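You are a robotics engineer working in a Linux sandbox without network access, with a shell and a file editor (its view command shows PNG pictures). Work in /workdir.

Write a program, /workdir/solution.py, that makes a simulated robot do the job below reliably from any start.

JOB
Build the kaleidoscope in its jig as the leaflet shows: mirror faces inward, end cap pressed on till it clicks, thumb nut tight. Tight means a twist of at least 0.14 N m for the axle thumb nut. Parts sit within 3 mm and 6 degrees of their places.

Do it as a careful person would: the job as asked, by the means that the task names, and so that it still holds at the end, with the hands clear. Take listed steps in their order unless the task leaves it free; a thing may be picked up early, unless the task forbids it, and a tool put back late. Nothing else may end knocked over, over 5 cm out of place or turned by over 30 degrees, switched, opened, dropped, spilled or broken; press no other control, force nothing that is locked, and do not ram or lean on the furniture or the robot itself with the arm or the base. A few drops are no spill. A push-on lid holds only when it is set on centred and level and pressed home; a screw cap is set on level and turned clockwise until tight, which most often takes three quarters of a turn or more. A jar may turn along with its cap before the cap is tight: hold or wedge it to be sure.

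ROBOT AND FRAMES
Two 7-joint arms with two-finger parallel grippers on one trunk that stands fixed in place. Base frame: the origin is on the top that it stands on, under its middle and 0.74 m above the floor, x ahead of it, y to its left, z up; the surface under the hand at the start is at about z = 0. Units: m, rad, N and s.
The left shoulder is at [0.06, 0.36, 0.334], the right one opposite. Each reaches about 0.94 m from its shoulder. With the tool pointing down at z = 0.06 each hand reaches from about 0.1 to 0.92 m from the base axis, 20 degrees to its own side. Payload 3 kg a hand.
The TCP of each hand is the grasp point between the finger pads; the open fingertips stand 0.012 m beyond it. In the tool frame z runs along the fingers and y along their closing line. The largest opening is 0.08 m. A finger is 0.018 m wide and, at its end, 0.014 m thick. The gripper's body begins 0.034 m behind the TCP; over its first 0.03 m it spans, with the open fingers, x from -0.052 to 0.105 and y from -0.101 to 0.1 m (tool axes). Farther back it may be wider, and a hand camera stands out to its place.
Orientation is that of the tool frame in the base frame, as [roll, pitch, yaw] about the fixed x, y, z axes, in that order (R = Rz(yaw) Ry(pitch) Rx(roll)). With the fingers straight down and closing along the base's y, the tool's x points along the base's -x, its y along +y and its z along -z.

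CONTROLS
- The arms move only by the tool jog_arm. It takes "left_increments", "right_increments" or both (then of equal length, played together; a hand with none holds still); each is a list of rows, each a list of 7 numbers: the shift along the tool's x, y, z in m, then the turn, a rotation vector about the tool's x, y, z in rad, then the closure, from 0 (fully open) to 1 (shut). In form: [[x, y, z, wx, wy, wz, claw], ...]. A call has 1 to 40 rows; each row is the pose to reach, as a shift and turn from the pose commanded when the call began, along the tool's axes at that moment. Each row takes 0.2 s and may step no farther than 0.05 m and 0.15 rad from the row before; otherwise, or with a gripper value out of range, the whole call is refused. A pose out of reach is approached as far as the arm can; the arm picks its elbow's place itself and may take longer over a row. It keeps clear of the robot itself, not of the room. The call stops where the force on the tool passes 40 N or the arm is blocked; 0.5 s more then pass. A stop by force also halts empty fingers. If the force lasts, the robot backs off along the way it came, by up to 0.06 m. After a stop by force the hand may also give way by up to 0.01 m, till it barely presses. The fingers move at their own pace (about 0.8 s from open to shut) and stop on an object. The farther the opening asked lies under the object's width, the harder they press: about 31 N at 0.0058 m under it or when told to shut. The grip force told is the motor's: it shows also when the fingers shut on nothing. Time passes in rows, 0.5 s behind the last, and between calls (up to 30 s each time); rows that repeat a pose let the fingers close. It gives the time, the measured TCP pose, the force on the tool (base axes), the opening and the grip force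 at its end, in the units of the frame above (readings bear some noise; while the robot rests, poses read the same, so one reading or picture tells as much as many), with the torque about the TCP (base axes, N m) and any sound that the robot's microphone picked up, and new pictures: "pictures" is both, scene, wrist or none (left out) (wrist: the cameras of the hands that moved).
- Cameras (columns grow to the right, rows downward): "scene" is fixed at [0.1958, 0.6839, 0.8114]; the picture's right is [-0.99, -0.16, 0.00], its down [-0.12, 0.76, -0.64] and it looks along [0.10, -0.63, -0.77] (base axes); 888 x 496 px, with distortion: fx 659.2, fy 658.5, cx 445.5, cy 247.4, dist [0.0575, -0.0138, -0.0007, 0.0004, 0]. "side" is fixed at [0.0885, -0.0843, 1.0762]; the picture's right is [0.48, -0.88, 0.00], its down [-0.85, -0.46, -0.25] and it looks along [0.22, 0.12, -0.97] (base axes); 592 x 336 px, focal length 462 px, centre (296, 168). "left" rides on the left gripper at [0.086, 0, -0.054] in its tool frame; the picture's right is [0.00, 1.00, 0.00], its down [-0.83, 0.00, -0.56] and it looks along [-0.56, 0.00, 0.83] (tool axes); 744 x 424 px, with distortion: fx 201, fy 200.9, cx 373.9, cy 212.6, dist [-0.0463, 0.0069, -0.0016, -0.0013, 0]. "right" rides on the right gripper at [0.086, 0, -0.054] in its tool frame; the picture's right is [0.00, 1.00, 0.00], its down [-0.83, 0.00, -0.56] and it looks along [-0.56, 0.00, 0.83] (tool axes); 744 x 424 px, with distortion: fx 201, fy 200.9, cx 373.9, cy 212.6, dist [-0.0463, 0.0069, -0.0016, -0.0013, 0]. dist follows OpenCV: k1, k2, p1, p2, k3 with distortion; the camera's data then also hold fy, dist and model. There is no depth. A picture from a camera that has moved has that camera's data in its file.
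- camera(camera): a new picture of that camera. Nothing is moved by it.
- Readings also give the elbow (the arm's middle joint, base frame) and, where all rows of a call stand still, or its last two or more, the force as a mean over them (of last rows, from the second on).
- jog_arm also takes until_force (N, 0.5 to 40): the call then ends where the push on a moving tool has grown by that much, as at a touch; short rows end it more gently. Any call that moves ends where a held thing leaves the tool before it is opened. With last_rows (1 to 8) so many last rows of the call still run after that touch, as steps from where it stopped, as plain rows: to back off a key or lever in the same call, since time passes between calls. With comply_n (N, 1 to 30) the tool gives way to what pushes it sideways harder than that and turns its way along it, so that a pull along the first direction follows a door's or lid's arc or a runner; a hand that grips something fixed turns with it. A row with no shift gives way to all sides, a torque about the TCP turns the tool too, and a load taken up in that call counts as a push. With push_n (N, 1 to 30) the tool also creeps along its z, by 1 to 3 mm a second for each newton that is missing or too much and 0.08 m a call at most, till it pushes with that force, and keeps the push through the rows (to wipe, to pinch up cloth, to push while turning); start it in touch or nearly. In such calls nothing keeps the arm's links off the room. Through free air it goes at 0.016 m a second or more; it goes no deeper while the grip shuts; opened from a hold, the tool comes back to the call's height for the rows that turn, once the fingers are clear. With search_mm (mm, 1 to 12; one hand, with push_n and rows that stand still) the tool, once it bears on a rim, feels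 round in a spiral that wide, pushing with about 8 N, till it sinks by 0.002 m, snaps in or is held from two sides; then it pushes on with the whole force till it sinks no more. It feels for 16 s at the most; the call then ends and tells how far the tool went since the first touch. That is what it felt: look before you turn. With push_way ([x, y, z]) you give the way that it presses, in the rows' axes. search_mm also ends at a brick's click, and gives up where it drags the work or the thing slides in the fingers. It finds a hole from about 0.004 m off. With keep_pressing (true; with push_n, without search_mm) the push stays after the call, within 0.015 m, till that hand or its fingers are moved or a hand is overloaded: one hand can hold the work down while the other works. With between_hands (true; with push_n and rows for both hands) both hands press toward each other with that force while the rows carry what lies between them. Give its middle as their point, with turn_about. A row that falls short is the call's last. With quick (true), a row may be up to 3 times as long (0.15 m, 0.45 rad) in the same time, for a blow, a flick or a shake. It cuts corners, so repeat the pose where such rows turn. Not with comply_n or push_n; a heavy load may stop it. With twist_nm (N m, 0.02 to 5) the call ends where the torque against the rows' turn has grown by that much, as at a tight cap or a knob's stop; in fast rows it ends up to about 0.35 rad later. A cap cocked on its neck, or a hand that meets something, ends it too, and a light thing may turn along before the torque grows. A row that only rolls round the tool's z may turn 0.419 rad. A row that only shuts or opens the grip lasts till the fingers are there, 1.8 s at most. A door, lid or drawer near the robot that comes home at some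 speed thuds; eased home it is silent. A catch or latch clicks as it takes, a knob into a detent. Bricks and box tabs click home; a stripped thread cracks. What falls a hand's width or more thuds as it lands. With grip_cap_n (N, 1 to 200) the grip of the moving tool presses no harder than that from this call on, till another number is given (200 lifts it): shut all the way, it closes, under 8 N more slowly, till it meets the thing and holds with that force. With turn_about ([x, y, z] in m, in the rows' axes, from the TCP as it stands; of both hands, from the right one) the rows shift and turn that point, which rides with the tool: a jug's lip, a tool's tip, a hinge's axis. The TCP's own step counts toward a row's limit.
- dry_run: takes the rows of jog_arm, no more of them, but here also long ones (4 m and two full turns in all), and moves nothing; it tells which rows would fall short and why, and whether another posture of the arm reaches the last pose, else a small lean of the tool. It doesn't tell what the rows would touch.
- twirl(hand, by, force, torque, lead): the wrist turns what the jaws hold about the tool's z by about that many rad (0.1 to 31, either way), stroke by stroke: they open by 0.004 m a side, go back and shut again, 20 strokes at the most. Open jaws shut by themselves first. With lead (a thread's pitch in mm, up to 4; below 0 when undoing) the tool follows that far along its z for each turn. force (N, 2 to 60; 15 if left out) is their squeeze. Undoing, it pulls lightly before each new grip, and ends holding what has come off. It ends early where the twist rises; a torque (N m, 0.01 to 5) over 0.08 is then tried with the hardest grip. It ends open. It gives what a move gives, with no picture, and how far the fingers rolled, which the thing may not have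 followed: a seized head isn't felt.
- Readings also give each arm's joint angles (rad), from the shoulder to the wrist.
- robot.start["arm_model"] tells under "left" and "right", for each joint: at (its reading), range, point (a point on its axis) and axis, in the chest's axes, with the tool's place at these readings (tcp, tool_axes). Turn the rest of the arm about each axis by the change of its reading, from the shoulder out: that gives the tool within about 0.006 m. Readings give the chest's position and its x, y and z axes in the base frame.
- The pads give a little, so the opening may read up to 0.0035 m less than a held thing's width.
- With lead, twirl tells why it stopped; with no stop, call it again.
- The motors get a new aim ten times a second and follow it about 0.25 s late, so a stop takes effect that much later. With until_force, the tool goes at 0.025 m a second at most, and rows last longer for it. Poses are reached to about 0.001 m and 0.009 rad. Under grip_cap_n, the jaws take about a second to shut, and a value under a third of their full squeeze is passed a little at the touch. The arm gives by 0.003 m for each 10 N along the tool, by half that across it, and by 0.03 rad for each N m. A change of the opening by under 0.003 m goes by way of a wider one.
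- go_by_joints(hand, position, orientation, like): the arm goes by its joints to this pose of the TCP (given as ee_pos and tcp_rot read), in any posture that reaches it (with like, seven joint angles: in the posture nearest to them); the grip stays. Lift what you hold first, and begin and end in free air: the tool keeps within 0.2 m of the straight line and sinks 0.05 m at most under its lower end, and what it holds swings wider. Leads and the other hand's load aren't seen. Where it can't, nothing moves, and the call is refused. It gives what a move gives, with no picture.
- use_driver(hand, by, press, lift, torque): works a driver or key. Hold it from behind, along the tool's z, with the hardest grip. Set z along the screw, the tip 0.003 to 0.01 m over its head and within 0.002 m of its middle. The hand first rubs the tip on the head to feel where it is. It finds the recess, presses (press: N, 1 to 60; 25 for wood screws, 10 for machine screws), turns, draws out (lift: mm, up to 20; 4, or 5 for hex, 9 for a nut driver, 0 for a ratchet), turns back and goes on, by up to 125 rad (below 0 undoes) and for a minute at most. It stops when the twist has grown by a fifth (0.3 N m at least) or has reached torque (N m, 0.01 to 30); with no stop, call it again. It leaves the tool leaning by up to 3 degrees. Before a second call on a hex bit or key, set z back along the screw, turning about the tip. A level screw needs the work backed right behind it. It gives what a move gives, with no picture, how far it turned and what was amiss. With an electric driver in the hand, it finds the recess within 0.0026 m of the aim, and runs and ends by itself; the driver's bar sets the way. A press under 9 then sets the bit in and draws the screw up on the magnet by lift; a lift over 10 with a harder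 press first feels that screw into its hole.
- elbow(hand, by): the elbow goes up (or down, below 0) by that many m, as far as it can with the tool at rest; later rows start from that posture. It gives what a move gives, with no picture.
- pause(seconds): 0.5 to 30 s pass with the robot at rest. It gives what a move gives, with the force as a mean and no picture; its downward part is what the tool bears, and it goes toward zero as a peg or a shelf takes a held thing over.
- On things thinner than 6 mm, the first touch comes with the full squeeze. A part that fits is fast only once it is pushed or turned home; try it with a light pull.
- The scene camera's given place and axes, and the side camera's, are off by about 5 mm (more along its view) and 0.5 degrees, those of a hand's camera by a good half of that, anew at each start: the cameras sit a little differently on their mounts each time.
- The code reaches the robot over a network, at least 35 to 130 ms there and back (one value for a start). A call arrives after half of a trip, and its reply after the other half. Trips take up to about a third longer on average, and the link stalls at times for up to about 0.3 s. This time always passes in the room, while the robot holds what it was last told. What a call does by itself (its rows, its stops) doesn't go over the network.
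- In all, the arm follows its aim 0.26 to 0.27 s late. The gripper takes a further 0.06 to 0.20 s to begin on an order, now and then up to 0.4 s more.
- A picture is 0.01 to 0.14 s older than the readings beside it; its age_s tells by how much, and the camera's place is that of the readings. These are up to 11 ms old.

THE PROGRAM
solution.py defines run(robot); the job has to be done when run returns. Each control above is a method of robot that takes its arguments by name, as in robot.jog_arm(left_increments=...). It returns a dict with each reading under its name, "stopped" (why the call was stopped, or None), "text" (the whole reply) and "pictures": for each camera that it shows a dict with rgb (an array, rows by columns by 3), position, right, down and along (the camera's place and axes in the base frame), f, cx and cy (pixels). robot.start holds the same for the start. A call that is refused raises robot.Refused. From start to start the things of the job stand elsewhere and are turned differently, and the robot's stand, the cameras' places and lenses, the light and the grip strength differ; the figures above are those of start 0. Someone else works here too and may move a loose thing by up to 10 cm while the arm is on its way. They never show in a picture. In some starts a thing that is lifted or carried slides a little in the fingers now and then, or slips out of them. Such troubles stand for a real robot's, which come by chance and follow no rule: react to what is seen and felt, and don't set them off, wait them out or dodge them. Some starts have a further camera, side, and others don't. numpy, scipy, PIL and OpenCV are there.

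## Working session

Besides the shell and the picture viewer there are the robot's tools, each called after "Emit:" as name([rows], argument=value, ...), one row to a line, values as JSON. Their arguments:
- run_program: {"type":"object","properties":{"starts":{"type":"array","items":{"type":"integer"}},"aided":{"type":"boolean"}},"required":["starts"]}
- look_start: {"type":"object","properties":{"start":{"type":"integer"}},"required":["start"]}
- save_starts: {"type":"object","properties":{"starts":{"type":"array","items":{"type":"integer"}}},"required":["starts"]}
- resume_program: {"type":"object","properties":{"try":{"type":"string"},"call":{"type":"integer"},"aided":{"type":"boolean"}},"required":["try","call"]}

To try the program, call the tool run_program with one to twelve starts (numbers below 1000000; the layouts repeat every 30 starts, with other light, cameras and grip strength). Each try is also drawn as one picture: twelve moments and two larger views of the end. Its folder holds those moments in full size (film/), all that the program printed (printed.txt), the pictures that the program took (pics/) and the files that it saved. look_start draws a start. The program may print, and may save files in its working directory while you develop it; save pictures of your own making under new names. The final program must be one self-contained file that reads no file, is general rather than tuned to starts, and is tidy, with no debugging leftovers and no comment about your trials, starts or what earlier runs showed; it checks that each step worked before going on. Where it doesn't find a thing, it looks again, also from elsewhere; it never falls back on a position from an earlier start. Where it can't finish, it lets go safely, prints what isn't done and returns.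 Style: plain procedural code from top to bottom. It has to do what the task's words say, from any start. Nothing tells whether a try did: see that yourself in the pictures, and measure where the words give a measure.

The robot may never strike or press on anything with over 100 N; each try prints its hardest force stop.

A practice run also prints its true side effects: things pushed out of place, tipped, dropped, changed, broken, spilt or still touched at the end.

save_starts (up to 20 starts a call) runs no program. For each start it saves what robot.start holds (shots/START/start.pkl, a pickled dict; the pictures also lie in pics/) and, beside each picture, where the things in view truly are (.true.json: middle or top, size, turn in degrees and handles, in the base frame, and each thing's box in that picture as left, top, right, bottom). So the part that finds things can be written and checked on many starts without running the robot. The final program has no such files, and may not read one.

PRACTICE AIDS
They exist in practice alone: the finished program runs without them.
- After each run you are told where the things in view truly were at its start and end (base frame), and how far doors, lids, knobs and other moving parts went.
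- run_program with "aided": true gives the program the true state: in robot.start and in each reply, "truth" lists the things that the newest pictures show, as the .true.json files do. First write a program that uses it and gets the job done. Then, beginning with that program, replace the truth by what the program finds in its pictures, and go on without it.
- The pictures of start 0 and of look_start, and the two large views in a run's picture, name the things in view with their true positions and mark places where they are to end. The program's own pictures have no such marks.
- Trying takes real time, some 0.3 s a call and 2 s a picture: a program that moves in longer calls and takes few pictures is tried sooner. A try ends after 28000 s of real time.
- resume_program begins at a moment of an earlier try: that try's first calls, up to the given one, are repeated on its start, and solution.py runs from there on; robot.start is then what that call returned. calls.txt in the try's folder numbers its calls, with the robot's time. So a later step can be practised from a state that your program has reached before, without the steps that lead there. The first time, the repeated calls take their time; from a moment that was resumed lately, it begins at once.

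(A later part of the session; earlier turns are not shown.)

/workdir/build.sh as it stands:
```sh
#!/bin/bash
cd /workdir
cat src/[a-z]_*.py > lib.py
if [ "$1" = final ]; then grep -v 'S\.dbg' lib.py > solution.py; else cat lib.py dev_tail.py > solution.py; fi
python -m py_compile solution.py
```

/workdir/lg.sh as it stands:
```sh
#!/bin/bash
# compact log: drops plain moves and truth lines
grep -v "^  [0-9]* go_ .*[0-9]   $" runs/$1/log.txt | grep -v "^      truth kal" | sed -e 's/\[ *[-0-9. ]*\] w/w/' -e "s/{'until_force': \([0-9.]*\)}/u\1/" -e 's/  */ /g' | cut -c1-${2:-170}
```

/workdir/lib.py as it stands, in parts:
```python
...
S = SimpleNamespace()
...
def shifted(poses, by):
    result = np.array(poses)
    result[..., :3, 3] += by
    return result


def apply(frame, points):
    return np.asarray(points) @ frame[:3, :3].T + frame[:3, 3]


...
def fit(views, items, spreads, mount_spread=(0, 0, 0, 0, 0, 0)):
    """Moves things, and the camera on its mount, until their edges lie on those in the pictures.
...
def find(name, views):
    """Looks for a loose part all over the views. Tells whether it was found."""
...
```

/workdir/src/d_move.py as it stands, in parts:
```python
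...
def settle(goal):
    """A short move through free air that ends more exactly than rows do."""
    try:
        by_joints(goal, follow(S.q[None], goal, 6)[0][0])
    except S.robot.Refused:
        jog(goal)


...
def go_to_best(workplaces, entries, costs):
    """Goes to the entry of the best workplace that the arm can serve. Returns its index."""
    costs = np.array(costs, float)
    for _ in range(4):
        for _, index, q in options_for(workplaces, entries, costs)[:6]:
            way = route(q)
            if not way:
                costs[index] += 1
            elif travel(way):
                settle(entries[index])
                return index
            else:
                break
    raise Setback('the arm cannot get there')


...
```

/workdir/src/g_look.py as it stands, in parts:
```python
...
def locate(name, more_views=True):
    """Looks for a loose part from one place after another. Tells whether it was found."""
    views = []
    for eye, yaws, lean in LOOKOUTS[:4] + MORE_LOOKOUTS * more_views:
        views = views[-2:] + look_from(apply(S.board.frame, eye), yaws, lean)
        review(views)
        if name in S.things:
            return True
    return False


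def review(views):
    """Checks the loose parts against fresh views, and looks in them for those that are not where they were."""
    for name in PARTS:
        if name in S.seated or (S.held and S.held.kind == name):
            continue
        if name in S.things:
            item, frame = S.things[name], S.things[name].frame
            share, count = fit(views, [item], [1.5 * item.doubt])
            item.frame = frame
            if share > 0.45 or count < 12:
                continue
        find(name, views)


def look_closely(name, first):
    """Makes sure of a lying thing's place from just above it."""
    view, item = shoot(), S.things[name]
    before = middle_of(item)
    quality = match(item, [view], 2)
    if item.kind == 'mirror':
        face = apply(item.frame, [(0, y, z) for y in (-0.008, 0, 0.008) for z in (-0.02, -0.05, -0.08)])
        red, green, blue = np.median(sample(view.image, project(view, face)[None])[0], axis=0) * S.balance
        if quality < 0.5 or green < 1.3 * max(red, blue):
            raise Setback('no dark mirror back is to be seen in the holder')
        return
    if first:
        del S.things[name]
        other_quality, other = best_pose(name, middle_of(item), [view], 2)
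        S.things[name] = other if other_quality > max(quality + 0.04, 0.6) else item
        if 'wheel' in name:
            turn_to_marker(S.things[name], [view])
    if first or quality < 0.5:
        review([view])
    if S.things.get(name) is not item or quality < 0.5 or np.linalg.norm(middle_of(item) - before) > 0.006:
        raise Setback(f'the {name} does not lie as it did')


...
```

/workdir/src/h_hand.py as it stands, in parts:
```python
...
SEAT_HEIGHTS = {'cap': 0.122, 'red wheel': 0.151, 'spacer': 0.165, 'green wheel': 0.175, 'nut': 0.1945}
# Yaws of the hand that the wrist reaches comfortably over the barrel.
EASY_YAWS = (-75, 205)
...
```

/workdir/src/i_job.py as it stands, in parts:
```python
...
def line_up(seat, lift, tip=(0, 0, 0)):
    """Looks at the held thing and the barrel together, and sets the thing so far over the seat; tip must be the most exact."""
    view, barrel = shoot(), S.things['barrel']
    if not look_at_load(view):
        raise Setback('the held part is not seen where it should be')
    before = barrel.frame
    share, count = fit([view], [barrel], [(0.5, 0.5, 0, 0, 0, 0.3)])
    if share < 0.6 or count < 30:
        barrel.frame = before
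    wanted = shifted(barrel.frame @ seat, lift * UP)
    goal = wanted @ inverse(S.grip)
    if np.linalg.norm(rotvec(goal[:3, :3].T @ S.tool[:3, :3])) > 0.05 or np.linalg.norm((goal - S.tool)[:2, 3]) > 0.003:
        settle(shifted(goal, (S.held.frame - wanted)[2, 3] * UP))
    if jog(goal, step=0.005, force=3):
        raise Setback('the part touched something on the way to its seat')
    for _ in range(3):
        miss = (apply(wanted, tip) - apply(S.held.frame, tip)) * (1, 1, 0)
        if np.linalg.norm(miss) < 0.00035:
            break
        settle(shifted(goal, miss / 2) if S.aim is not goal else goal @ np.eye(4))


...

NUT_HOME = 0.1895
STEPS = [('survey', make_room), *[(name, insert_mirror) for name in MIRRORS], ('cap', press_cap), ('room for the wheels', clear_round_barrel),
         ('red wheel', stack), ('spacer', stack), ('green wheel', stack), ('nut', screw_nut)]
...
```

View /workdir/runs/031_start0/film.png

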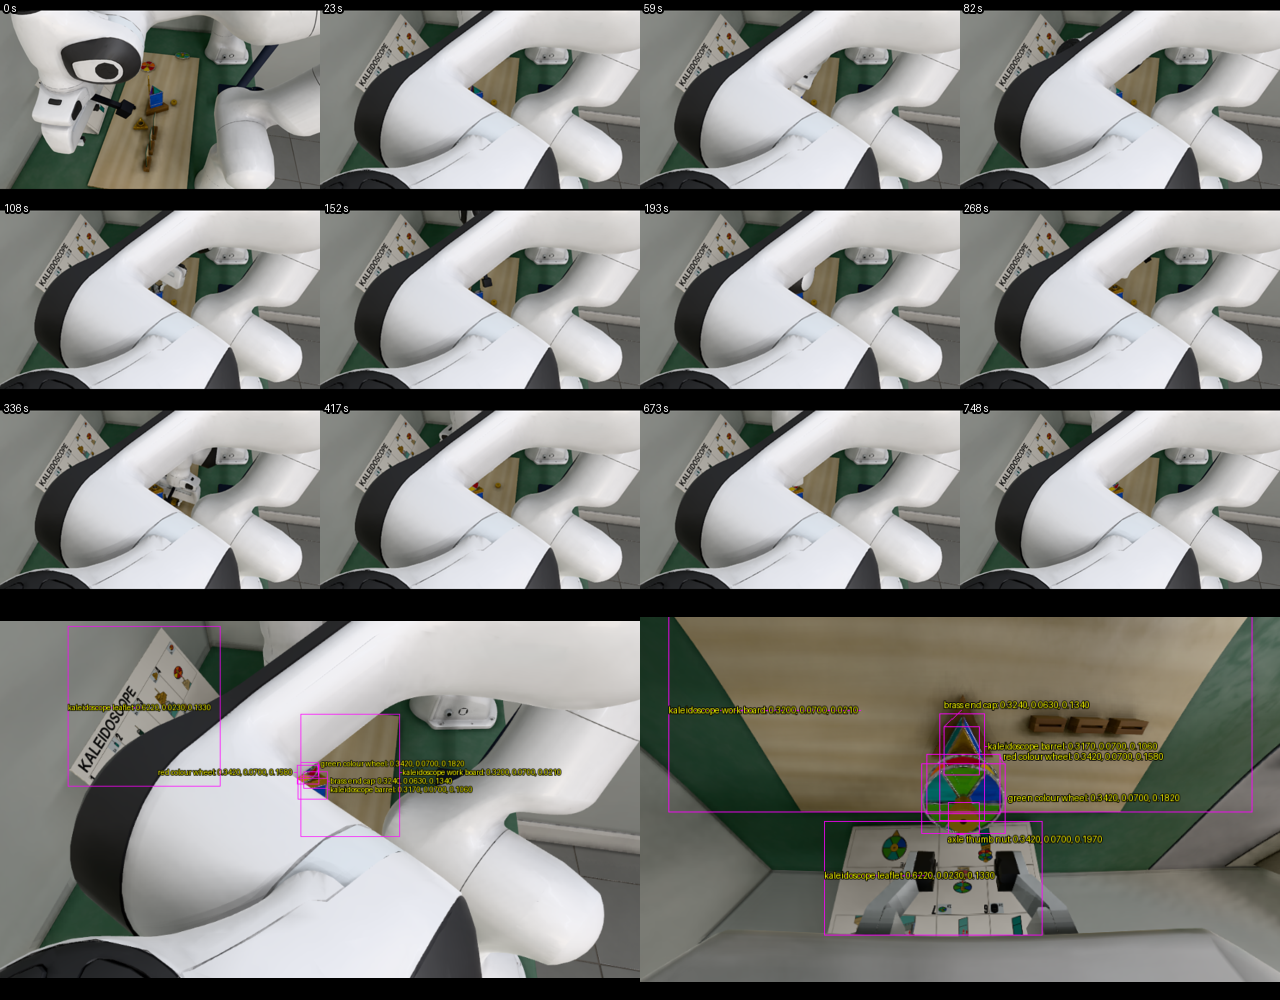

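```bash
cd /workdir && ./lg.sh 031_start0 260 | awk '/STEP nut/,0'; grep -n "go_ " runs/031_start0/log.txt | sed -n 1,22p | cut -c1-120
```

```text
=== STEP nut after call 309
> pick nut
 310 jog t507/1256 [342.4 70. 239.3] w37.6 F [-0.1, -0.7, -0.1] -0.03 
 316 PIC 40
 fit nut 0.96 55 moved [ 0.01 -0.72 0. 0. 0. -0. ] at [239.8 -69.16 12. ] 
 best_pose 0.93 tilt 0
 317 jog t516/1273 [239.9 -69.8 54. ] w37.6 F [0.1, 0.5, 0.4] 0.05 u4 
 318 PIC 41
 fit nut 0.98 69 moved [-0.11 -0.27 0. 0. 0. -0. ] at [239.76 -68.87 12. ] 
 319 jog t518/1279 [239.7 -68.8 26.3] w37.6 F [0.5, -0.1, 0.0] 0.02 u4 
 320 jog t520/1286 [239.8 -68.8 26.2] w24.1 F [0.2, -0.1, 0.0] 0.02 
 321 jog t524/1297 [240.2 -69. 86.7] w24.1 F [-0.6, -0.2, -1.3] 0.03 u10 
> carry_to_seat nut 0.031
> line_up 0.010000000000000009
 326 PIC 42
 truth axle thumb nut [0.341, 0.07, 0.233] -78.0 0 [0.226, 0.24]
 fit nut 0.97 69 moved [ 0.63 -0.12 0.21 -0.28 -0.04 0. ] at [340.72 70.63 226.01] 
 fit barrel 0.79 47 moved [ 0.07 0.41 0. 0. 0. -0.45] at [318.68 70.86 0. ] 
 327 jog t532/1322 [341.3 70.3 218.4] w24.1 F [-0.1, 0.9, -1.2] 0.02 u3 
 329 jog t534/1331 [342.3 70.5 208.7] w24.1 F [-0.7, 0.9, -0.2] 0.0 u3 STOP stopped in row 6 (right hand): touch
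 330 jog t536/1338 [342.3 70.5 208.7] w38.0 F [0.4, -0.4, -0.5] 0.01 
 332 twi t599/1543 [342.4 69.7 203.1] w38.4 F [0.3, 0.5, -0.6] -0.06 {'by': 16, 'force': 15, 'torque': 0.2, 'lead': 0.8} {'fingers rolled': 16.005, 'strokes': 7} 
 334 jog t602/1552 [341.3 70.9 205.3] w24.3 F [0.6, 0.4, 0.3] 0.0 
 335 jog t603/1557 [341.4 70.9 205.3] w24.3 F [1.1, -0.4, -0.4] 0.06 u15 
 336 jog t604/1561 [341.4 70.9 205.3] w24.3 F [0.5, -0.9, 0.3] -0.02 
 337 jog t605/1566 [341.9 69.8 205.3] w24.3 F [1.3, -0.2, -0.6] 0.0 u15 
 338 jog t606/1571 [341.9 69.7 205.3] w24.3 F [1.2, 0.2, 0.5] 0.01 
 339 jog t607/1576 [341.7 70.7 205.2] w24.3 F [-0.2, -1.2, 0.8] 0.01 u15 
 340 jog t608/1580 [341.7 70.7 205.2] w24.3 F [-0.3, -0.9, 0.1] 0.01 
 341 jog t610/1587 [341.7 70.7 205.2] w38.3 F [0.1, 0.4, 0.1] 0.0 
 343 twi t673/1766 [341.8 69.2 202.8] w38.4 F [0.4, 0.3, 0.9] 0.02 {'by': 16, 'force': 15, 'torque': 0.2, 'lead': 0.8} {'fingers rolled': 16.005, 'strokes': 6} 
 345 jog t676/1775 [341.9 70.2 205.7] w23.9 F [0.9, 0.0, 0.1] -0.02 
 346 jog t677/1779 [341.3 70. 205.9] w23.9 F [2.2, -0.3, -0.1] 0.02 u15 
 347 jog t678/1782 [341.1 70.1 205.7] w23.9 F [2.0, -0.1, 0.9] 0.04 
 348 jog t679/1786 [341.2 70.1 205.6] w23.9 F [1.1, 0.6, -0.6] 0.0 u15 
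 349 jog t680/1789 [341.3 70.1 205.6] w23.9 F [1.4, -0.9, 0.9] 0.03 
 350 jog t681/1792 [341.4 70.1 205.6] w23.9 F [0.8, -0.6, -0.5] 0.01 u15 
 351 jog t682/1795 [341.4 70.1 205.5] w23.9 F [1.4, -0.3, -0.3] -0.03 
 352 jog t684/1799 [341.4 70.1 205.5] w37.8 F [0.1, 0.1, -0.6] 0.0 
 354 twi t736/1940 [342.6 69.8 204.1] w38.4 F [-0.2, -0.4, 0.3] 0.03 {'by': 16, 'force': 15, 'torque': 0.2, 'lead': 0.8} {'fingers rolled': 9.774, 'strokes': 5} STOP the twist at the wrist rose to the torque asked for
 356 jog t739/1947 [341.7 70.4 205.8] w23.7 F [-1.2, -1.3, 1.9] 0.02 
 357 jog t740/1950 [341.7 70.2 205.8] w23.7 F [-0.5, -1.7, 2.6] 0.17 u15 
 358 jog t741/1954 [341.7 70.2 205.8] w23.7 F [0.1, -1.5, 2.7] 0.15 
 359 jog t742/1958 [341.6 70. 205.8] w23.7 F [0.7, -2.2, -0.1] 0.23 u15 
 360 jog t743/1962 [341.7 70. 205.8] w23.7 F [0.5, -1.6, -0.2] 0.21 
 361 jog t745/1966 [341.7 70. 205.8] w37.7 F [0.0, 0.0, -0.2] -0.05 
 362 jog t748/1969 [341.7 70.6 250.3] w37.7 F [0.6, -1.3, 0.5] -0.03 u12 
> seen_in_seat nut
 363 PIC 43
 fit nut 0.91 61 moved [ 0. -0. 0.95 0. 0. 0. ] at [341.68 70.49 190.45] 
PRINT The kaleidoscope is built.
END real 1971 cpu 39
4:  77 go_ t117/263 [314.1  60.8 245.1] [ 0.82 -0.15  0.22  2.62  0.13  0.33 -0.14] w44.2 F [-0.6, -0.1, -0.8] -0.01   
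5:  78 go_ t119/265 [302.2 236.2 237.1] [ 0.85  0.35  0.33  1.91  0.07  0.8  -1.04] w44.2 F [0.3, 0.2, -0.5] 0.01   
6:  79 go_ t121/268 [298.6 330.9 199.4] [ 0.86  0.86  0.46  1.19 -0.02  1.28 -1.94] w44.2 F [0.4, 0.7, -0.8] -0.02   
7:  80 go_ t122/270 [298.7 330.8 199.5] [ 0.86  0.86  0.46  1.19 -0.02  1.27 -1.94] w44.2 F [-0.7, -0.1, 0.1] -0.02   
17:  87 go_ t134/302 [241.2 183.7 164. ] [ 0.37  1.01  1.13  1.58 -0.59  1.62 -2.65] w31.0 F [-0.1, 0.7, 0.4] 0.01   
18:  88 go_ t136/306 [315.1  81.5 313. ] [-0.15  1.13  1.81  1.96 -1.15  1.95 -3.36] w31.0 F [0.2, 0.1, 0.7] 0.03   
19:  89 go_ t137/309 [314.5  81.7 262.1] [-0.16  1.16  1.72  2.03 -1.21  1.87 -3.33] w31.0 F [-0.4, 0.1, -0.5] 0.01   
20:  90 go_ t138/311 [314.7  81.8 262.3] [-0.16  1.14  1.72  2.03 -1.19  1.84 -3.34] w31.0 F [0.8, -0.2, 1.1] -0.01   
28:  93 go_ t141/319 [314.2  80.1 248.3] [-0.16  1.13  1.68  2.04 -1.19  1.82 -3.35] w31.0 F [-0.5, -0.8, -0.5] 0.0   
29:  94 go_ t142/321 [314.1  80.1 248.4] [-0.16  1.13  1.68  2.04 -1.19  1.82 -3.35] w31.0 F [0.7, 0.4, -0.2] 0.0   
30:  95 go_ t142/323 [314.1  80.1 248.4] [-0.16  1.13  1.68  2.04 -1.19  1.82 -3.35] w31.0 F [-0.6, 0.5, -0.5] 0.04   
40:  100 go_ t148/339 [313.9  80.8 248.7] [-0.16  1.12  1.68  2.04 -1.19  1.81 -3.35] w31.0 F [-0.6, -0.4, -0.1] 0.02   
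41:  101 go_ t149/341 [314.   80.8 248.7] [-0.16  1.12  1.68  2.04 -1.19  1.81 -3.35] w31.0 F [-0.4, -0.3, 0.8] 0.0   
51:  106 go_ t155/357 [313.7  80.7 247.7] [-0.16  1.13  1.68  2.05 -1.19  1.81 -3.36] w31.0 F [-0.3, -0.1, -1.0] -0.03  
63:  114 go_ t174/412 [313.4  80.7 246.5] [-0.17  1.13  1.68  2.05 -1.2   1.81 -3.35] w38.1 F [0.7, 0.3, -0.3] -0.01   
64:  115 go_ t175/413 [313.   80.7 296. ] [-0.16  1.14  1.78  2.   -1.16  1.92 -3.37] w38.1 F [0.2, 0.1, -0.1] -0.02   
65:  116 go_ t176/415 [313.   80.5 356.6] [-0.16  1.04  1.85  1.9  -1.07  1.97 -3.42] w38.1 F [-0.4, 0.4, -0.5] -0.01   
66:  117 go_ t177/417 [312.6  80.6 437.4] [-0.14  0.93  1.91  1.74 -0.98  2.06 -3.5 ] w38.1 F [-0.4, 0.1, 0.0] -0.01   
67:  118 go_ t179/420 [244.2 147.7 178.4] [ 0.42  0.81  1.    1.69 -0.51  1.62 -3.27] w38.1 F [-1.4, 0.0, 0.4] 0.01   
68:  119 go_ t182/423 [360.9 173.2 105.5] [ 1.    0.67  0.06  1.64 -0.01  1.17 -3.06] w38.1 F [-0.8, 0.0, 0.4] 0.01   
69:  120 go_ t183/426 [360.9 173.1 105.4] [ 1.    0.67  0.06  1.64 -0.01  1.17 -3.06] w38.1 F [-0.1, 0.5, 0.6] -0.05   
83:  128 go_ t196/460 [361.1 172.1 155.7] [ 0.95  0.59  0.12  1.64 -0.04  1.26 -3.04] w24.7 F [0.1, 0.9, -0.3] -0.01   
```

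```bash
cd /workdir && python - <<'E'
s=open('src/i_job.py').read()
s=s.replace("""    for _ in range(3):
        miss = (apply(wanted, tip) - apply(S.held.frame, tip)) * (1, 1, 0)
        if np.linalg.norm(miss) < 0.00035:
            break
        settle(shifted(goal, miss / 2) if S.aim is not goal else goal @ np.eye(4))
""","""    for share in (0, 0.7, 0.7):
        miss = (apply(wanted, tip) - apply(S.held.frame, tip)) * (1, 1, 0)
        if np.linalg.norm(miss) < 0.0004:
            break
        goal = shifted(goal, share * miss)
        settle(goal)
""")
s=s.replace("NUT_HOME = 0.1895\n","")
open('src/i_job.py','w').write(s)
s=open('src/h_hand.py').read()
s=s.replace("# Yaws of the hand that","NUT_HOME = 0.1895\n# Yaws of the hand that")
open('src/h_hand.py','w').write(s)
s=open('src/d_move.py').read()
s=s.replace("""                settle(entries[index])
""","")
open('src/d_move.py','w').write(s)
s=open('src/g_look.py').read()
s=s.replace("""        review(views)
        if name in S.things:""","""        review(views, name)
        if name in S.things:""")
s=s.replace('''def review(views):
    """Checks the loose parts against fresh views, and looks in them for those that are not where they were."""''','''def review(views, wanted=None):
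    """Checks the loose parts against fresh views, and looks in them for those that are not where they were.

    Only the wanted part is given up for lost where it is neither seen in its place nor found elsewhere.
    """''')
s=s.replace("""        if name in S.things:
            item, frame = S.things[name], S.things[name].frame
            share, count = fit(views, [item], [1.5 * item.doubt])
            item.frame = frame
            if share > 0.45 or count < 12:
                continue
        find(name, views)
""","""        item = S.things.get(name)
        if item:
            frame = item.frame
            share, count = fit(views, [item], [1.5 * item.doubt])
            item.frame = frame
            if share > 0.45 or count < 12:
                continue
        if not find(name, views) and item and name != wanted:
            S.things[name] = item
""")
s=s.replace("        review([view])\n","        review([view], name)\n")
open('src/g_look.py','w').write(s)
E
./build.sh; echo '{}' > dev.json
```

```text
(no output)
```

Emit:
run_program(starts=[1,2,3,4,5,6,7,9,10,11,12,13], aided=true)

```text
start 1: the program ran to its end; ended at 498 s after 204 calls; force stops 0; side effects: ks spacer is still touched; picture: runs/032_start1/film.png
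truly, at the start (base frame, m): mirror strip middle [0.349, 0.05, 0.077], turned -90.0 degrees; mirror strip middle [0.349, 0.115, 0.077], turned -90.0 degrees; mirror strip middle [0.349, 0.18, 0.077], turned -90.0 degrees; red colour wheel middle [0.492, -0.363, 0.019], turned -83.0 degrees; green colour wheel middle [0.254, -0.079, 0.019], turned 43.0 degrees; black spacer middle [0.317, -0.21, 0.017], turned -14.0 degrees; brass end cap middle [0.453, -0.023, 0.024], turned 16.0 degrees; axle thumb nut middle [0.248, -0.371, 0.019], turned -89.0 degrees; kaleidoscope leaflet middle [0.657, -0.103, 0.133], turned -89.0 degrees; kaleidoscope barrel middle [0.367, -0.08, 0.106], turned -90.0 degrees; kaleidoscope work board middle [0.37, -0.08, 0.021], turned -90.0 degrees
truly, at the end (base frame, m): mirror strip middle [0.382, -0.08, 0.076], turned -89.0 degrees; mirror strip middle [0.364, -0.09, 0.076], turned 151.0 degrees; mirror strip middle [0.364, -0.07, 0.076], turned 31.0 degrees; red colour wheel middle [0.393, -0.08, 0.158], turned -90.0 degrees; green colour wheel middle [0.254, -0.079, 0.019], turned 43.0 degrees; black spacer middle [0.316, -0.211, 0.057], turned -9.0 degrees; brass end cap middle [0.374, -0.073, 0.134], turned 151.0 degrees; axle thumb nut middle [0.248, -0.371, 0.019], turned -89.0 degrees; kaleidoscope barrel middle [0.367, -0.08, 0.106], turned -89.0 degrees; kaleidoscope work board middle [0.37, -0.08, 0.021], turned -90.0 degrees; label middle [0.299, 0.65, 0.075], turned -90.0 degrees; kaleidoscope leaflet middle [0.657, -0.103, 0.133], turned -89.0 degrees; label feeder middle [0.336, 0.65, 0.038], turned -90.0 degrees
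spacer: the arm has no room for a straight move
spacer: the arm cannot get there
spacer: the arm cannot get there
  the arm has no room for a straight move
  the arm has no room for a straight move
spacer: the arm cannot get there
  the arm has no room for a straight move
  the arm has no room for a straight move
spacer: the arm cannot get there
  the arm has no room for a straight move
  the arm has no room for a straight move
spacer: the arm cannot get there
  the arm has no room for a straight move
  the arm has no room for a straight move
spacer: the arm cannot get there
  the arm has no room for a straight move
  the arm has no room for a straight move
Not done: spacer, green wheel, nut

start 2: the program ran to its end; ended at 635 s after 302 calls; force stops 0; side effects: none; picture: runs/032_start2/film.png
truly, at the start (base frame, m): mirror strip middle [0.349, 0.1, 0.077], turned -90.0 degrees; mirror strip middle [0.349, 0.165, 0.077], turned -90.0 degrees; mirror strip middle [0.349, 0.23, 0.077], turned -90.0 degrees; red colour wheel middle [0.264, -0.315, 0.019], turned 144.0 degrees; green colour wheel middle [0.383, -0.214, 0.019], turned 86.0 degrees; black spacer middle [0.312, -0.09, 0.017], turned 32.0 degrees; brass end cap middle [0.241, 0.111, 0.024], turned -140.0 degrees; axle thumb nut middle [0.429, -0.005, 0.019], turned 150.0 degrees; kaleidoscope leaflet middle [0.669, -0.036, 0.133], turned -89.0 degrees; kaleidoscope barrel middle [0.367, -0.03, 0.106], turned -90.0 degrees
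truly, at the end (base frame, m): mirror strip middle [0.382, -0.03, 0.076], turned -90.0 degrees; mirror strip middle [0.363, -0.04, 0.076], turned 149.0 degrees; mirror strip middle [0.364, -0.019, 0.076], turned 29.0 degrees; red colour wheel middle [0.392, -0.03, 0.158], turned -92.0 degrees; green colour wheel middle [0.393, -0.03, 0.182], turned -88.0 degrees; brass end cap middle [0.374, -0.037, 0.134], turned 29.0 degrees; axle thumb nut middle [0.393, -0.03, 0.197], turned 149.0 degrees; kaleidoscope barrel middle [0.367, -0.03, 0.106], turned -91.0 degrees; kaleidoscope work board middle [0.37, -0.03, 0.021], turned -90.0 degrees; kaleidoscope leaflet middle [0.669, -0.036, 0.133], turned -89.0 degrees; label middle [0.299, 0.7, 0.075], turned -90.0 degrees; label feeder middle [0.336, 0.7, 0.038], turned -90.0 degrees
The kaleidoscope is built.

start 3: the program ran to its end; ended at 371 s after 203 calls; force stops 0; side effects: none; picture: runs/032_start3/film.png
truly, at the start (base frame, m): mirror strip middle [0.349, 0.0, 0.077], turned -90.0 degrees; mirror strip middle [0.349, 0.065, 0.077], turned -90.0 degrees; mirror strip middle [0.349, 0.13, 0.077], turned -90.0 degrees; red colour wheel middle [0.29, -0.325, 0.019], turned 88.0 degrees; green colour wheel middle [0.258, -0.043, 0.019], turned -96.0 degrees; black spacer middle [0.191, -0.334, 0.005], turned 74.0 degrees; brass end cap middle [0.507, -0.166, 0.024], turned 43.0 degrees; axle thumb nut middle [0.484, -0.252, 0.019], turned 160.0 degrees; kaleidoscope leaflet middle [0.673, -0.111, 0.133], turned -87.0 degrees; kaleidoscope barrel middle [0.367, -0.13, 0.106], turned -90.0 degrees; kaleidoscope work board middle [0.37, -0.13, 0.021], turned -90.0 degrees
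truly, at the end (base frame, m): mirror strip middle [0.381, -0.13, 0.076], turned -90.0 degrees; mirror strip middle [0.363, -0.14, 0.076], turned 150.0 degrees; mirror strip middle [0.364, -0.12, 0.076], turned 30.0 degrees; red colour wheel middle [0.392, -0.13, 0.158], turned -84.0 degrees; green colour wheel middle [0.258, -0.043, 0.019], turned -96.0 degrees; black spacer middle [0.191, -0.334, 0.005], turned 74.0 degrees; brass end cap middle [0.374, -0.137, 0.134], turned 31.0 degrees; axle thumb nut middle [0.484, -0.252, 0.019], turned 160.0 degrees; kaleidoscope barrel middle [0.367, -0.13, 0.106], turned -90.0 degrees; kaleidoscope work board middle [0.37, -0.13, 0.021], turned -90.0 degrees; kaleidoscope leaflet middle [0.673, -0.111, 0.133], turned -87.0 degrees; label middle [0.299, 0.6, 0.075], turned -90.0 degrees; label feeder middle [0.336, 0.6, 0.038], turned -90.0 degrees
spacer: the arm cannot get there
spacer: the arm cannot get there
spacer: the arm cannot get there
spacer: the arm cannot get there
spacer: the arm cannot get there
spacer: the arm cannot get there
spacer: the arm cannot get there
Not done: spacer, green wheel, nut

start 4: the program ran to its end; ended at 308 s after 198 calls; force stops 0; side effects: none; picture: runs/032_start4/film.png
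truly, at the start (base frame, m): mirror strip middle [0.349, 0.15, 0.077], turned -90.0 degrees; mirror strip middle [0.349, 0.215, 0.077], turned -90.0 degrees; mirror strip middle [0.349, 0.28, 0.077], turned -90.0 degrees; red colour wheel middle [0.282, -0.135, 0.019], turned 48.0 degrees; green colour wheel middle [0.489, -0.104, 0.019], turned 147.0 degrees; black spacer middle [0.447, -0.317, 0.017], turned 10.0 degrees; brass end cap middle [0.416, 0.197, 0.024], turned -63.0 degrees; axle thumb nut middle [0.451, -0.017, 0.019], turned 89.0 degrees; kaleidoscope leaflet middle [0.677, 0.002, 0.133], turned -93.0 degrees; kaleidoscope barrel middle [0.367, 0.02, 0.106], turned -90.0 degrees; kaleidoscope work board middle [0.37, 0.02, 0.021], turned -90.0 degrees
truly, at the end (base frame, m): mirror strip middle [0.382, 0.019, 0.076], turned -90.0 degrees; mirror strip middle [0.364, 0.01, 0.076], turned 150.0 degrees; mirror strip middle [0.364, 0.03, 0.076], turned 30.0 degrees; red colour wheel middle [0.282, -0.135, 0.019], turned 48.0 degrees; green colour wheel middle [0.489, -0.104, 0.019], turned 147.0 degrees; black spacer middle [0.447, -0.317, 0.017], turned 10.0 degrees; brass end cap middle [0.374, 0.027, 0.134], turned 151.0 degrees; axle thumb nut middle [0.451, -0.017, 0.019], turned 89.0 degrees; kaleidoscope barrel middle [0.367, 0.02, 0.106], turned -90.0 degrees; kaleidoscope work board middle [0.37, 0.02, 0.021], turned -90.0 degrees; kaleidoscope leaflet middle [0.677, 0.002, 0.133], turned -93.0 degrees; label middle [0.299, 0.75, 0.075], turned -90.0 degrees; label feeder middle [0.336, 0.75, 0.038], turned -90.0 degrees
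room for the wheels: the nut does not lie as it did
room for the wheels: the nut does not lie as it did
room for the wheels: the nut does not lie as it did
room for the wheels: the nut does not lie as it did
room for the wheels: the nut does not lie as it did
room for the wheels: the nut does not lie as it did
room for the wheels: the nut does not lie as it did
Not done: room for the wheels, red wheel, spacer, green wheel, nut

start 5: the program ran to its end; ended at 235 s after 149 calls; force stops 0; side effects: none; picture: runs/032_start5/film.png
truly, at the start (base frame, m): mirror strip middle [0.299, 0.0, 0.077], turned -90.0 degrees; mirror strip middle [0.299, 0.065, 0.077], turned -90.0 degrees; mirror strip middle [0.299, 0.13, 0.077], turned -90.0 degrees; red colour wheel middle [0.194, -0.255, 0.019], turned 160.0 degrees; green colour wheel middle [0.152, -0.136, 0.018], turned 89.0 degrees; black spacer middle [0.23, -0.476, 0.017], turned -115.0 degrees; brass end cap middle [0.237, 0.026, 0.024], turned -54.0 degrees; axle thumb nut middle [0.447, -0.379, 0.019], turned 4.0 degrees; kaleidoscope leaflet middle [0.61, -0.057, 0.133], turned -87.0 degrees; kaleidoscope barrel middle [0.317, -0.13, 0.106], turned -90.0 degrees; kaleidoscope work board middle [0.32, -0.13, 0.021], turned -90.0 degrees
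truly, at the end (base frame, m): mirror strip middle [0.331, -0.129, 0.076], turned -90.0 degrees; mirror strip middle [0.314, -0.14, 0.076], turned 150.0 degrees; mirror strip middle [0.314, -0.119, 0.076], turned 30.0 degrees; red colour wheel middle [0.194, -0.255, 0.019], turned 160.0 degrees; green colour wheel middle [0.152, -0.136, 0.018], turned 89.0 degrees; brass end cap middle [0.237, 0.026, 0.024], turned -54.0 degrees; axle thumb nut middle [0.447, -0.379, 0.019], turned 4.0 degrees; kaleidoscope barrel middle [0.317, -0.13, 0.106], turned -90.0 degrees; kaleidoscope work board middle [0.32, -0.13, 0.021], turned -90.0 degrees; kaleidoscope leaflet middle [0.61, -0.057, 0.133], turned -87.0 degrees; label middle [0.248, 0.6, 0.075], turned -90.0 degrees; label feeder middle [0.286, 0.6, 0.038], turned -90.0 degrees
cap: the arm cannot get there
cap: the arm cannot get there
cap: the arm cannot get there
cap: the arm cannot get there
cap: the arm cannot get there
cap: the arm cannot get there
cap: the arm cannot get there
Not done: cap, room for the wheels, red wheel, spacer, green wheel, nut

start 6: the program ran to its end; ended at 266 s after 160 calls; force stops 0; side effects: ks cap is still touched; picture: runs/032_start6/film.png
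truly, at the start (base frame, m): mirror strip middle [0.349, 0.05, 0.077], turned -90.0 degrees; mirror strip middle [0.349, 0.115, 0.077], turned -90.0 degrees; mirror strip middle [0.349, 0.18, 0.077], turned -90.0 degrees; red colour wheel middle [0.198, -0.24, 0.017], turned 26.0 degrees; green colour wheel middle [0.499, -0.193, 0.019], turned 32.0 degrees; black spacer middle [0.306, -0.135, 0.017], turned -2.0 degrees; brass end cap middle [0.434, -0.411, 0.024], turned 85.0 degrees; axle thumb nut middle [0.252, -0.352, 0.019], turned 65.0 degrees; kaleidoscope leaflet middle [0.673, -0.016, 0.133], turned -90.0 degrees; kaleidoscope barrel middle [0.367, -0.08, 0.106], turned -90.0 degrees; kaleidoscope work board middle [0.37, -0.08, 0.021], turned -90.0 degrees
truly, at the end (base frame, m): mirror strip middle [0.382, -0.08, 0.076], turned -90.0 degrees; mirror strip middle [0.364, -0.09, 0.076], turned 150.0 degrees; mirror strip middle [0.364, -0.069, 0.076], turned 30.0 degrees; red colour wheel middle [0.198, -0.24, 0.017], turned 26.0 degrees; green colour wheel middle [0.499, -0.193, 0.019], turned 32.0 degrees; black spacer middle [0.306, -0.135, 0.017], turned -2.0 degrees; brass end cap middle [0.363, -0.078, 0.244], turned -105.0 degrees; axle thumb nut middle [0.252, -0.352, 0.019], turned 65.0 degrees; kaleidoscope barrel middle [0.367, -0.08, 0.106], turned -90.0 degrees; kaleidoscope work board middle [0.37, -0.08, 0.021], turned -90.0 degrees; label middle [0.299, 0.65, 0.075], turned -90.0 degrees; kaleidoscope leaflet middle [0.673, -0.016, 0.133], turned -90.0 degrees; label feeder middle [0.336, 0.65, 0.038], turned -90.0 degrees
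cap: the part has slipped out of the fingers
cap: the cap does not go home
cap: the held part is not seen where it should be
cap: the held part is not seen where it should be
cap: the held part is not seen where it should be
cap: the held part is not seen where it should be
cap: the held part is not seen where it should be
Not done: cap, room for the wheels, red wheel, spacer, green wheel, nut

start 7: the program ran to its end; ended at 595 s after 283 calls; force stops 0; side effects: none; picture: runs/032_start7/film.png
truly, at the start (base frame, m): mirror strip middle [0.349, 0.0, 0.077], turned -90.0 degrees; mirror strip middle [0.349, 0.065, 0.077], turned -90.0 degrees; mirror strip middle [0.349, 0.13, 0.077], turned -90.0 degrees; red colour wheel middle [0.42, -0.318, 0.019], turned 59.0 degrees; green colour wheel middle [0.258, -0.329, 0.019], turned 122.0 degrees; black spacer middle [0.217, -0.035, 0.017], turned -25.0 degrees; brass end cap middle [0.257, -0.205, 0.024], turned -6.0 degrees; axle thumb nut middle [0.27, -0.475, 0.019], turned 88.0 degrees; kaleidoscope barrel middle [0.367, -0.13, 0.106], turned -90.0 degrees; kaleidoscope leaflet middle [0.689, -0.215, 0.133], turned -90.0 degrees; kaleidoscope work board middle [0.37, -0.13, 0.021], turned -90.0 degrees
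truly, at the end (base frame, m): mirror strip middle [0.381, -0.13, 0.076], turned -90.0 degrees; mirror strip middle [0.364, -0.141, 0.076], turned 150.0 degrees; mirror strip middle [0.363, -0.12, 0.076], turned 30.0 degrees; red colour wheel middle [0.392, -0.13, 0.158], turned -92.0 degrees; green colour wheel middle [0.392, -0.13, 0.182], turned -90.0 degrees; brass end cap middle [0.374, -0.123, 0.134], turned 149.0 degrees; axle thumb nut middle [0.392, -0.13, 0.197], turned 147.0 degrees; kaleidoscope barrel middle [0.367, -0.13, 0.106], turned -90.0 degrees; kaleidoscope work board middle [0.37, -0.13, 0.021], turned -90.0 degrees; kaleidoscope leaflet middle [0.689, -0.215, 0.133], turned -90.0 degrees; label feeder middle [0.336, 0.6, 0.038], turned -90.0 degrees
green wheel: the arm has no room for a straight move
The kaleidoscope is built.

start 9: the program ran to its end; ended at 61 s after 44 calls; force stops 0; side effects: none; picture: runs/032_start9/film.png
truly, at the start (base frame, m): mirror strip middle [0.349, 0.05, 0.077], turned -90.0 degrees; mirror strip middle [0.349, 0.115, 0.077], turned -90.0 degrees; mirror strip middle [0.349, 0.18, 0.077], turned -90.0 degrees; red colour wheel middle [0.191, -0.139, 0.016], turned -162.0 degrees; green colour wheel middle [0.346, -0.359, 0.019], turned 43.0 degrees; black spacer middle [0.32, -0.459, 0.006], turned -17.0 degrees; brass end cap middle [0.463, -0.391, 0.024], turned -124.0 degrees; axle thumb nut middle [0.231, -0.396, 0.019], turned -9.0 degrees; kaleidoscope barrel middle [0.367, -0.08, 0.106], turned -90.0 degrees; kaleidoscope leaflet middle [0.661, -0.155, 0.133], turned -89.0 degrees; kaleidoscope work board middle [0.37, -0.08, 0.021], turned -90.0 degrees
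truly, at the end (base frame, m): mirror strip middle [0.349, 0.05, 0.077], turned -90.0 degrees; mirror strip middle [0.349, 0.115, 0.077], turned -90.0 degrees; mirror strip middle [0.349, 0.18, 0.077], turned -90.0 degrees; red colour wheel middle [0.191, -0.139, 0.016], turned -162.0 degrees; green colour wheel middle [0.346, -0.359, 0.019], turned 43.0 degrees; black spacer middle [0.32, -0.459, 0.006], turned -17.0 degrees; brass end cap middle [0.463, -0.391, 0.024], turned -124.0 degrees; axle thumb nut middle [0.231, -0.396, 0.019], turned -9.0 degrees; kaleidoscope barrel middle [0.367, -0.08, 0.106], turned -90.0 degrees; kaleidoscope work board middle [0.37, -0.08, 0.021], turned -90.0 degrees; kaleidoscope leaflet middle [0.661, -0.155, 0.133], turned -89.0 degrees; label feeder middle [0.336, 0.65, 0.038], turned -90.0 degrees
mirror 1: no dark mirror back is to be seen in the holder
mirror 1: no dark mirror back is to be seen in the holder
mirror 1: no dark mirror back is to be seen in the holder
mirror 1: no dark mirror back is to be seen in the holder
mirror 1: no dark mirror back is to be seen in the holder
mirror 1: no dark mirror back is to be seen in the holder
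mirror 1: no dark mirror back is to be seen in the holder
Not done: mirror 1, mirror 2, mirror 3, cap, room for the wheels, red wheel, spacer, green wheel, nut

start 10: the program ran to its end; ended at 153 s after 110 calls; force stops 0; side effects: none; picture: runs/032_start10/film.png
truly, at the start (base frame, m): mirror strip middle [0.299, 0.15, 0.077], turned -90.0 degrees; mirror strip middle [0.299, 0.215, 0.077], turned -90.0 degrees; mirror strip middle [0.299, 0.28, 0.077], turned -90.0 degrees; red colour wheel middle [0.422, 0.063, 0.019], turned 92.0 degrees; green colour wheel middle [0.394, -0.104, 0.019], turned -172.0 degrees; brass end cap middle [0.213, 0.093, 0.024], turned -21.0 degrees; axle thumb nut middle [0.214, 0.023, 0.019], turned 74.0 degrees; kaleidoscope leaflet middle [0.607, 0.098, 0.133], turned -91.0 degrees; kaleidoscope barrel middle [0.317, 0.02, 0.106], turned -90.0 degrees; kaleidoscope work board middle [0.32, 0.02, 0.021], turned -90.0 degrees; label feeder middle [0.286, 0.75, 0.038], turned -90.0 degrees
truly, at the end (base frame, m): mirror strip middle [0.332, 0.021, 0.076], turned -90.0 degrees; mirror strip middle [0.315, 0.016, 0.076], turned 145.0 degrees; mirror strip middle [0.3, 0.281, 0.077], turned -90.0 degrees; red colour wheel middle [0.422, 0.063, 0.019], turned 92.0 degrees; green colour wheel middle [0.394, -0.104, 0.019], turned -172.0 degrees; brass end cap middle [0.213, 0.093, 0.024], turned -21.0 degrees; axle thumb nut middle [0.214, 0.023, 0.019], turned 74.0 degrees; kaleidoscope barrel middle [0.317, 0.02, 0.106], turned -90.0 degrees; kaleidoscope work board middle [0.32, 0.02, 0.021], turned -90.0 degrees; label middle [0.248, 0.75, 0.075], turned -90.0 degrees; kaleidoscope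 leaflet middle [0.607, 0.098, 0.133], turned -91.0 degrees; label feeder middle [0.286, 0.75, 0.038], turned -90.0 degrees
mirror 3: the part has slipped out of the fingers
mirror 3: the mirror 3 is not to be found
mirror 3: the mirror 3 is not to be found
mirror 3: the mirror 3 is not to be found
mirror 3: the mirror 3 is not to be found
mirror 3: the mirror 3 is not to be found
mirror 3: the mirror 3 is not to be found
Not done: mirror 3, cap, room for the wheels, red wheel, spacer, green wheel, nut

start 11: the program ran to its end; ended at 959 s after 370 calls; force stops 0; side effects: none; picture: runs/032_start11/film.png
truly, at the start (base frame, m): mirror strip middle [0.299, 0.2, 0.077], turned -90.0 degrees; mirror strip middle [0.299, 0.265, 0.077], turned -90.0 degrees; mirror strip middle [0.299, 0.33, 0.077], turned -90.0 degrees; red colour wheel middle [0.149, -0.097, 0.017], turned -63.0 degrees; green colour wheel middle [0.229, -0.253, 0.019], turned 111.0 degrees; black spacer middle [0.433, 0.039, 0.017], turned -149.0 degrees; brass end cap middle [0.262, -0.076, 0.024], turned -56.0 degrees; axle thumb nut middle [0.162, -0.005, 0.019], turned 142.0 degrees; kaleidoscope leaflet middle [0.62, 0.008, 0.133], turned -92.0 degrees; kaleidoscope barrel middle [0.317, 0.07, 0.106], turned -90.0 degrees; kaleidoscope work board middle [0.32, 0.07, 0.021], turned -90.0 degrees
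truly, at the end (base frame, m): mirror strip middle [0.331, 0.071, 0.076], turned -90.0 degrees; mirror strip middle [0.313, 0.06, 0.076], turned 150.0 degrees; mirror strip middle [0.313, 0.08, 0.076], turned 30.0 degrees; red colour wheel middle [0.342, 0.07, 0.158], turned -86.0 degrees; green colour wheel middle [0.342, 0.07, 0.182], turned -98.0 degrees; black spacer middle [0.342, 0.07, 0.17], turned -86.0 degrees; brass end cap middle [0.324, 0.077, 0.134], turned 150.0 degrees; axle thumb nut middle [0.342, 0.07, 0.197], turned 73.0 degrees; kaleidoscope barrel middle [0.317, 0.07, 0.106], turned -90.0 degrees; kaleidoscope work board middle [0.32, 0.07, 0.021], turned -90.0 degrees; kaleidoscope leaflet middle [0.62, 0.008, 0.133], turned -92.0 degrees; label feeder middle [0.286, 0.8, 0.038], turned -90.0 degrees
red wheel: the fingers touched something on the way to the red wheel
green wheel: the arm has no room for a straight move
green wheel: the part has slipped out of the fingers
green wheel: the green wheel does not go down the axle
green wheel: the green wheel does not go down the axle
green wheel: the green wheel does not go down the axle
The kaleidoscope is built.

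start 12: the program ran to its end; ended at 714 s after 254 calls; force stops 0; side effects: none; picture: runs/032_start12/film.png
truly, at the start (base frame, m): mirror strip middle [0.349, 0.05, 0.077], turned -90.0 degrees; mirror strip middle [0.349, 0.115, 0.077], turned -90.0 degrees; mirror strip middle [0.349, 0.18, 0.077], turned -90.0 degrees; red colour wheel middle [0.466, -0.027, 0.019], turned 164.0 degrees; green colour wheel middle [0.264, 0.003, 0.019], turned 68.0 degrees; black spacer middle [0.425, -0.144, 0.017], turned -130.0 degrees; brass end cap middle [0.411, 0.099, 0.024], turned 65.0 degrees; axle thumb nut middle [0.214, -0.154, 0.019], turned 178.0 degrees; kaleidoscope leaflet middle [0.662, 0.023, 0.133], turned -91.0 degrees; kaleidoscope barrel middle [0.367, -0.08, 0.106], turned -90.0 degrees; kaleidoscope work board middle [0.37, -0.08, 0.021], turned -90.0 degrees
truly, at the end (base frame, m): mirror strip middle [0.382, -0.08, 0.076], turned -90.0 degrees; mirror strip middle [0.364, -0.09, 0.076], turned 150.0 degrees; mirror strip middle [0.365, -0.069, 0.076], turned 30.0 degrees; red colour wheel middle [0.393, -0.08, 0.158], turned -91.0 degrees; green colour wheel middle [0.394, -0.08, 0.182], turned -84.0 degrees; black spacer middle [0.393, -0.08, 0.17], turned -151.0 degrees; brass end cap middle [0.374, -0.087, 0.134], turned 29.0 degrees; axle thumb nut middle [0.214, -0.154, 0.019], turned 178.0 degrees; kaleidoscope barrel middle [0.367, -0.08, 0.106], turned -90.0 degrees; kaleidoscope work board middle [0.37, -0.08, 0.021], turned -90.0 degrees; kaleidoscope leaflet middle [0.662, 0.023, 0.133], turned -91.0 degrees; label middle [0.299, 0.65, 0.075], turned -90.0 degrees; label feeder middle [0.336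, 0.65, 0.038], turned -90.0 degrees
green wheel: the green wheel does not go down the axle
nut: the arm cannot get there
nut: the arm cannot get there
nut: the arm cannot get there
nut: the arm cannot get there
nut: the arm cannot get there
nut: the arm cannot get there
nut: the arm cannot get there
Not done: nut

start 13: the program ran to its end; ended at 490 s after 328 calls; force stops 0; side effects: ks nut is still touched; picture: runs/032_start13/film.png
truly, at the start (base frame, m): mirror strip middle [0.349, 0.0, 0.077], turned -90.0 degrees; mirror strip middle [0.349, 0.065, 0.077], turned -90.0 degrees; mirror strip middle [0.349, 0.13, 0.077], turned -90.0 degrees; red colour wheel middle [0.47, -0.451, 0.019], turned 137.0 degrees; green colour wheel middle [0.323, -0.221, 0.019], turned -169.0 degrees; black spacer middle [0.218, -0.396, 0.017], turned 125.0 degrees; brass end cap middle [0.232, -0.089, 0.024], turned -77.0 degrees; axle thumb nut middle [0.294, -0.469, 0.019], turned 34.0 degrees; kaleidoscope leaflet middle [0.68, -0.035, 0.133], turned -88.0 degrees; kaleidoscope barrel middle [0.367, -0.13, 0.106], turned -90.0 degrees; kaleidoscope work board middle [0.37, -0.13, 0.021], turned -90.0 degrees
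truly, at the end (base frame, m): mirror strip middle [0.382, -0.129, 0.076], turned -90.0 degrees; mirror strip middle [0.364, -0.14, 0.076], turned 150.0 degrees; mirror strip middle [0.365, -0.119, 0.076], turned 30.0 degrees; red colour wheel middle [0.393, -0.13, 0.158], turned -91.0 degrees; green colour wheel middle [0.393, -0.13, 0.182], turned -91.0 degrees; brass end cap middle [0.374, -0.137, 0.134], turned 29.0 degrees; axle thumb nut middle [0.294, -0.469, 0.079], turned 33.0 degrees; kaleidoscope barrel middle [0.367, -0.13, 0.106], turned -90.0 degrees; kaleidoscope work board middle [0.37, -0.13, 0.021], turned -90.0 degrees; label feeder middle [0.336, 0.6, 0.038], turned -90.0 degrees
mirror 2: the mirror does not find its groove
cap: the cap does not lie as it did
red wheel: the part has slipped out of the fingers
nut: the arm cannot get there
nut: the arm cannot get there
nut: the arm cannot get there
nut: the arm cannot get there
nut: the arm cannot get there
nut: the arm cannot get there
nut: the arm cannot get there
Not done: nut
```

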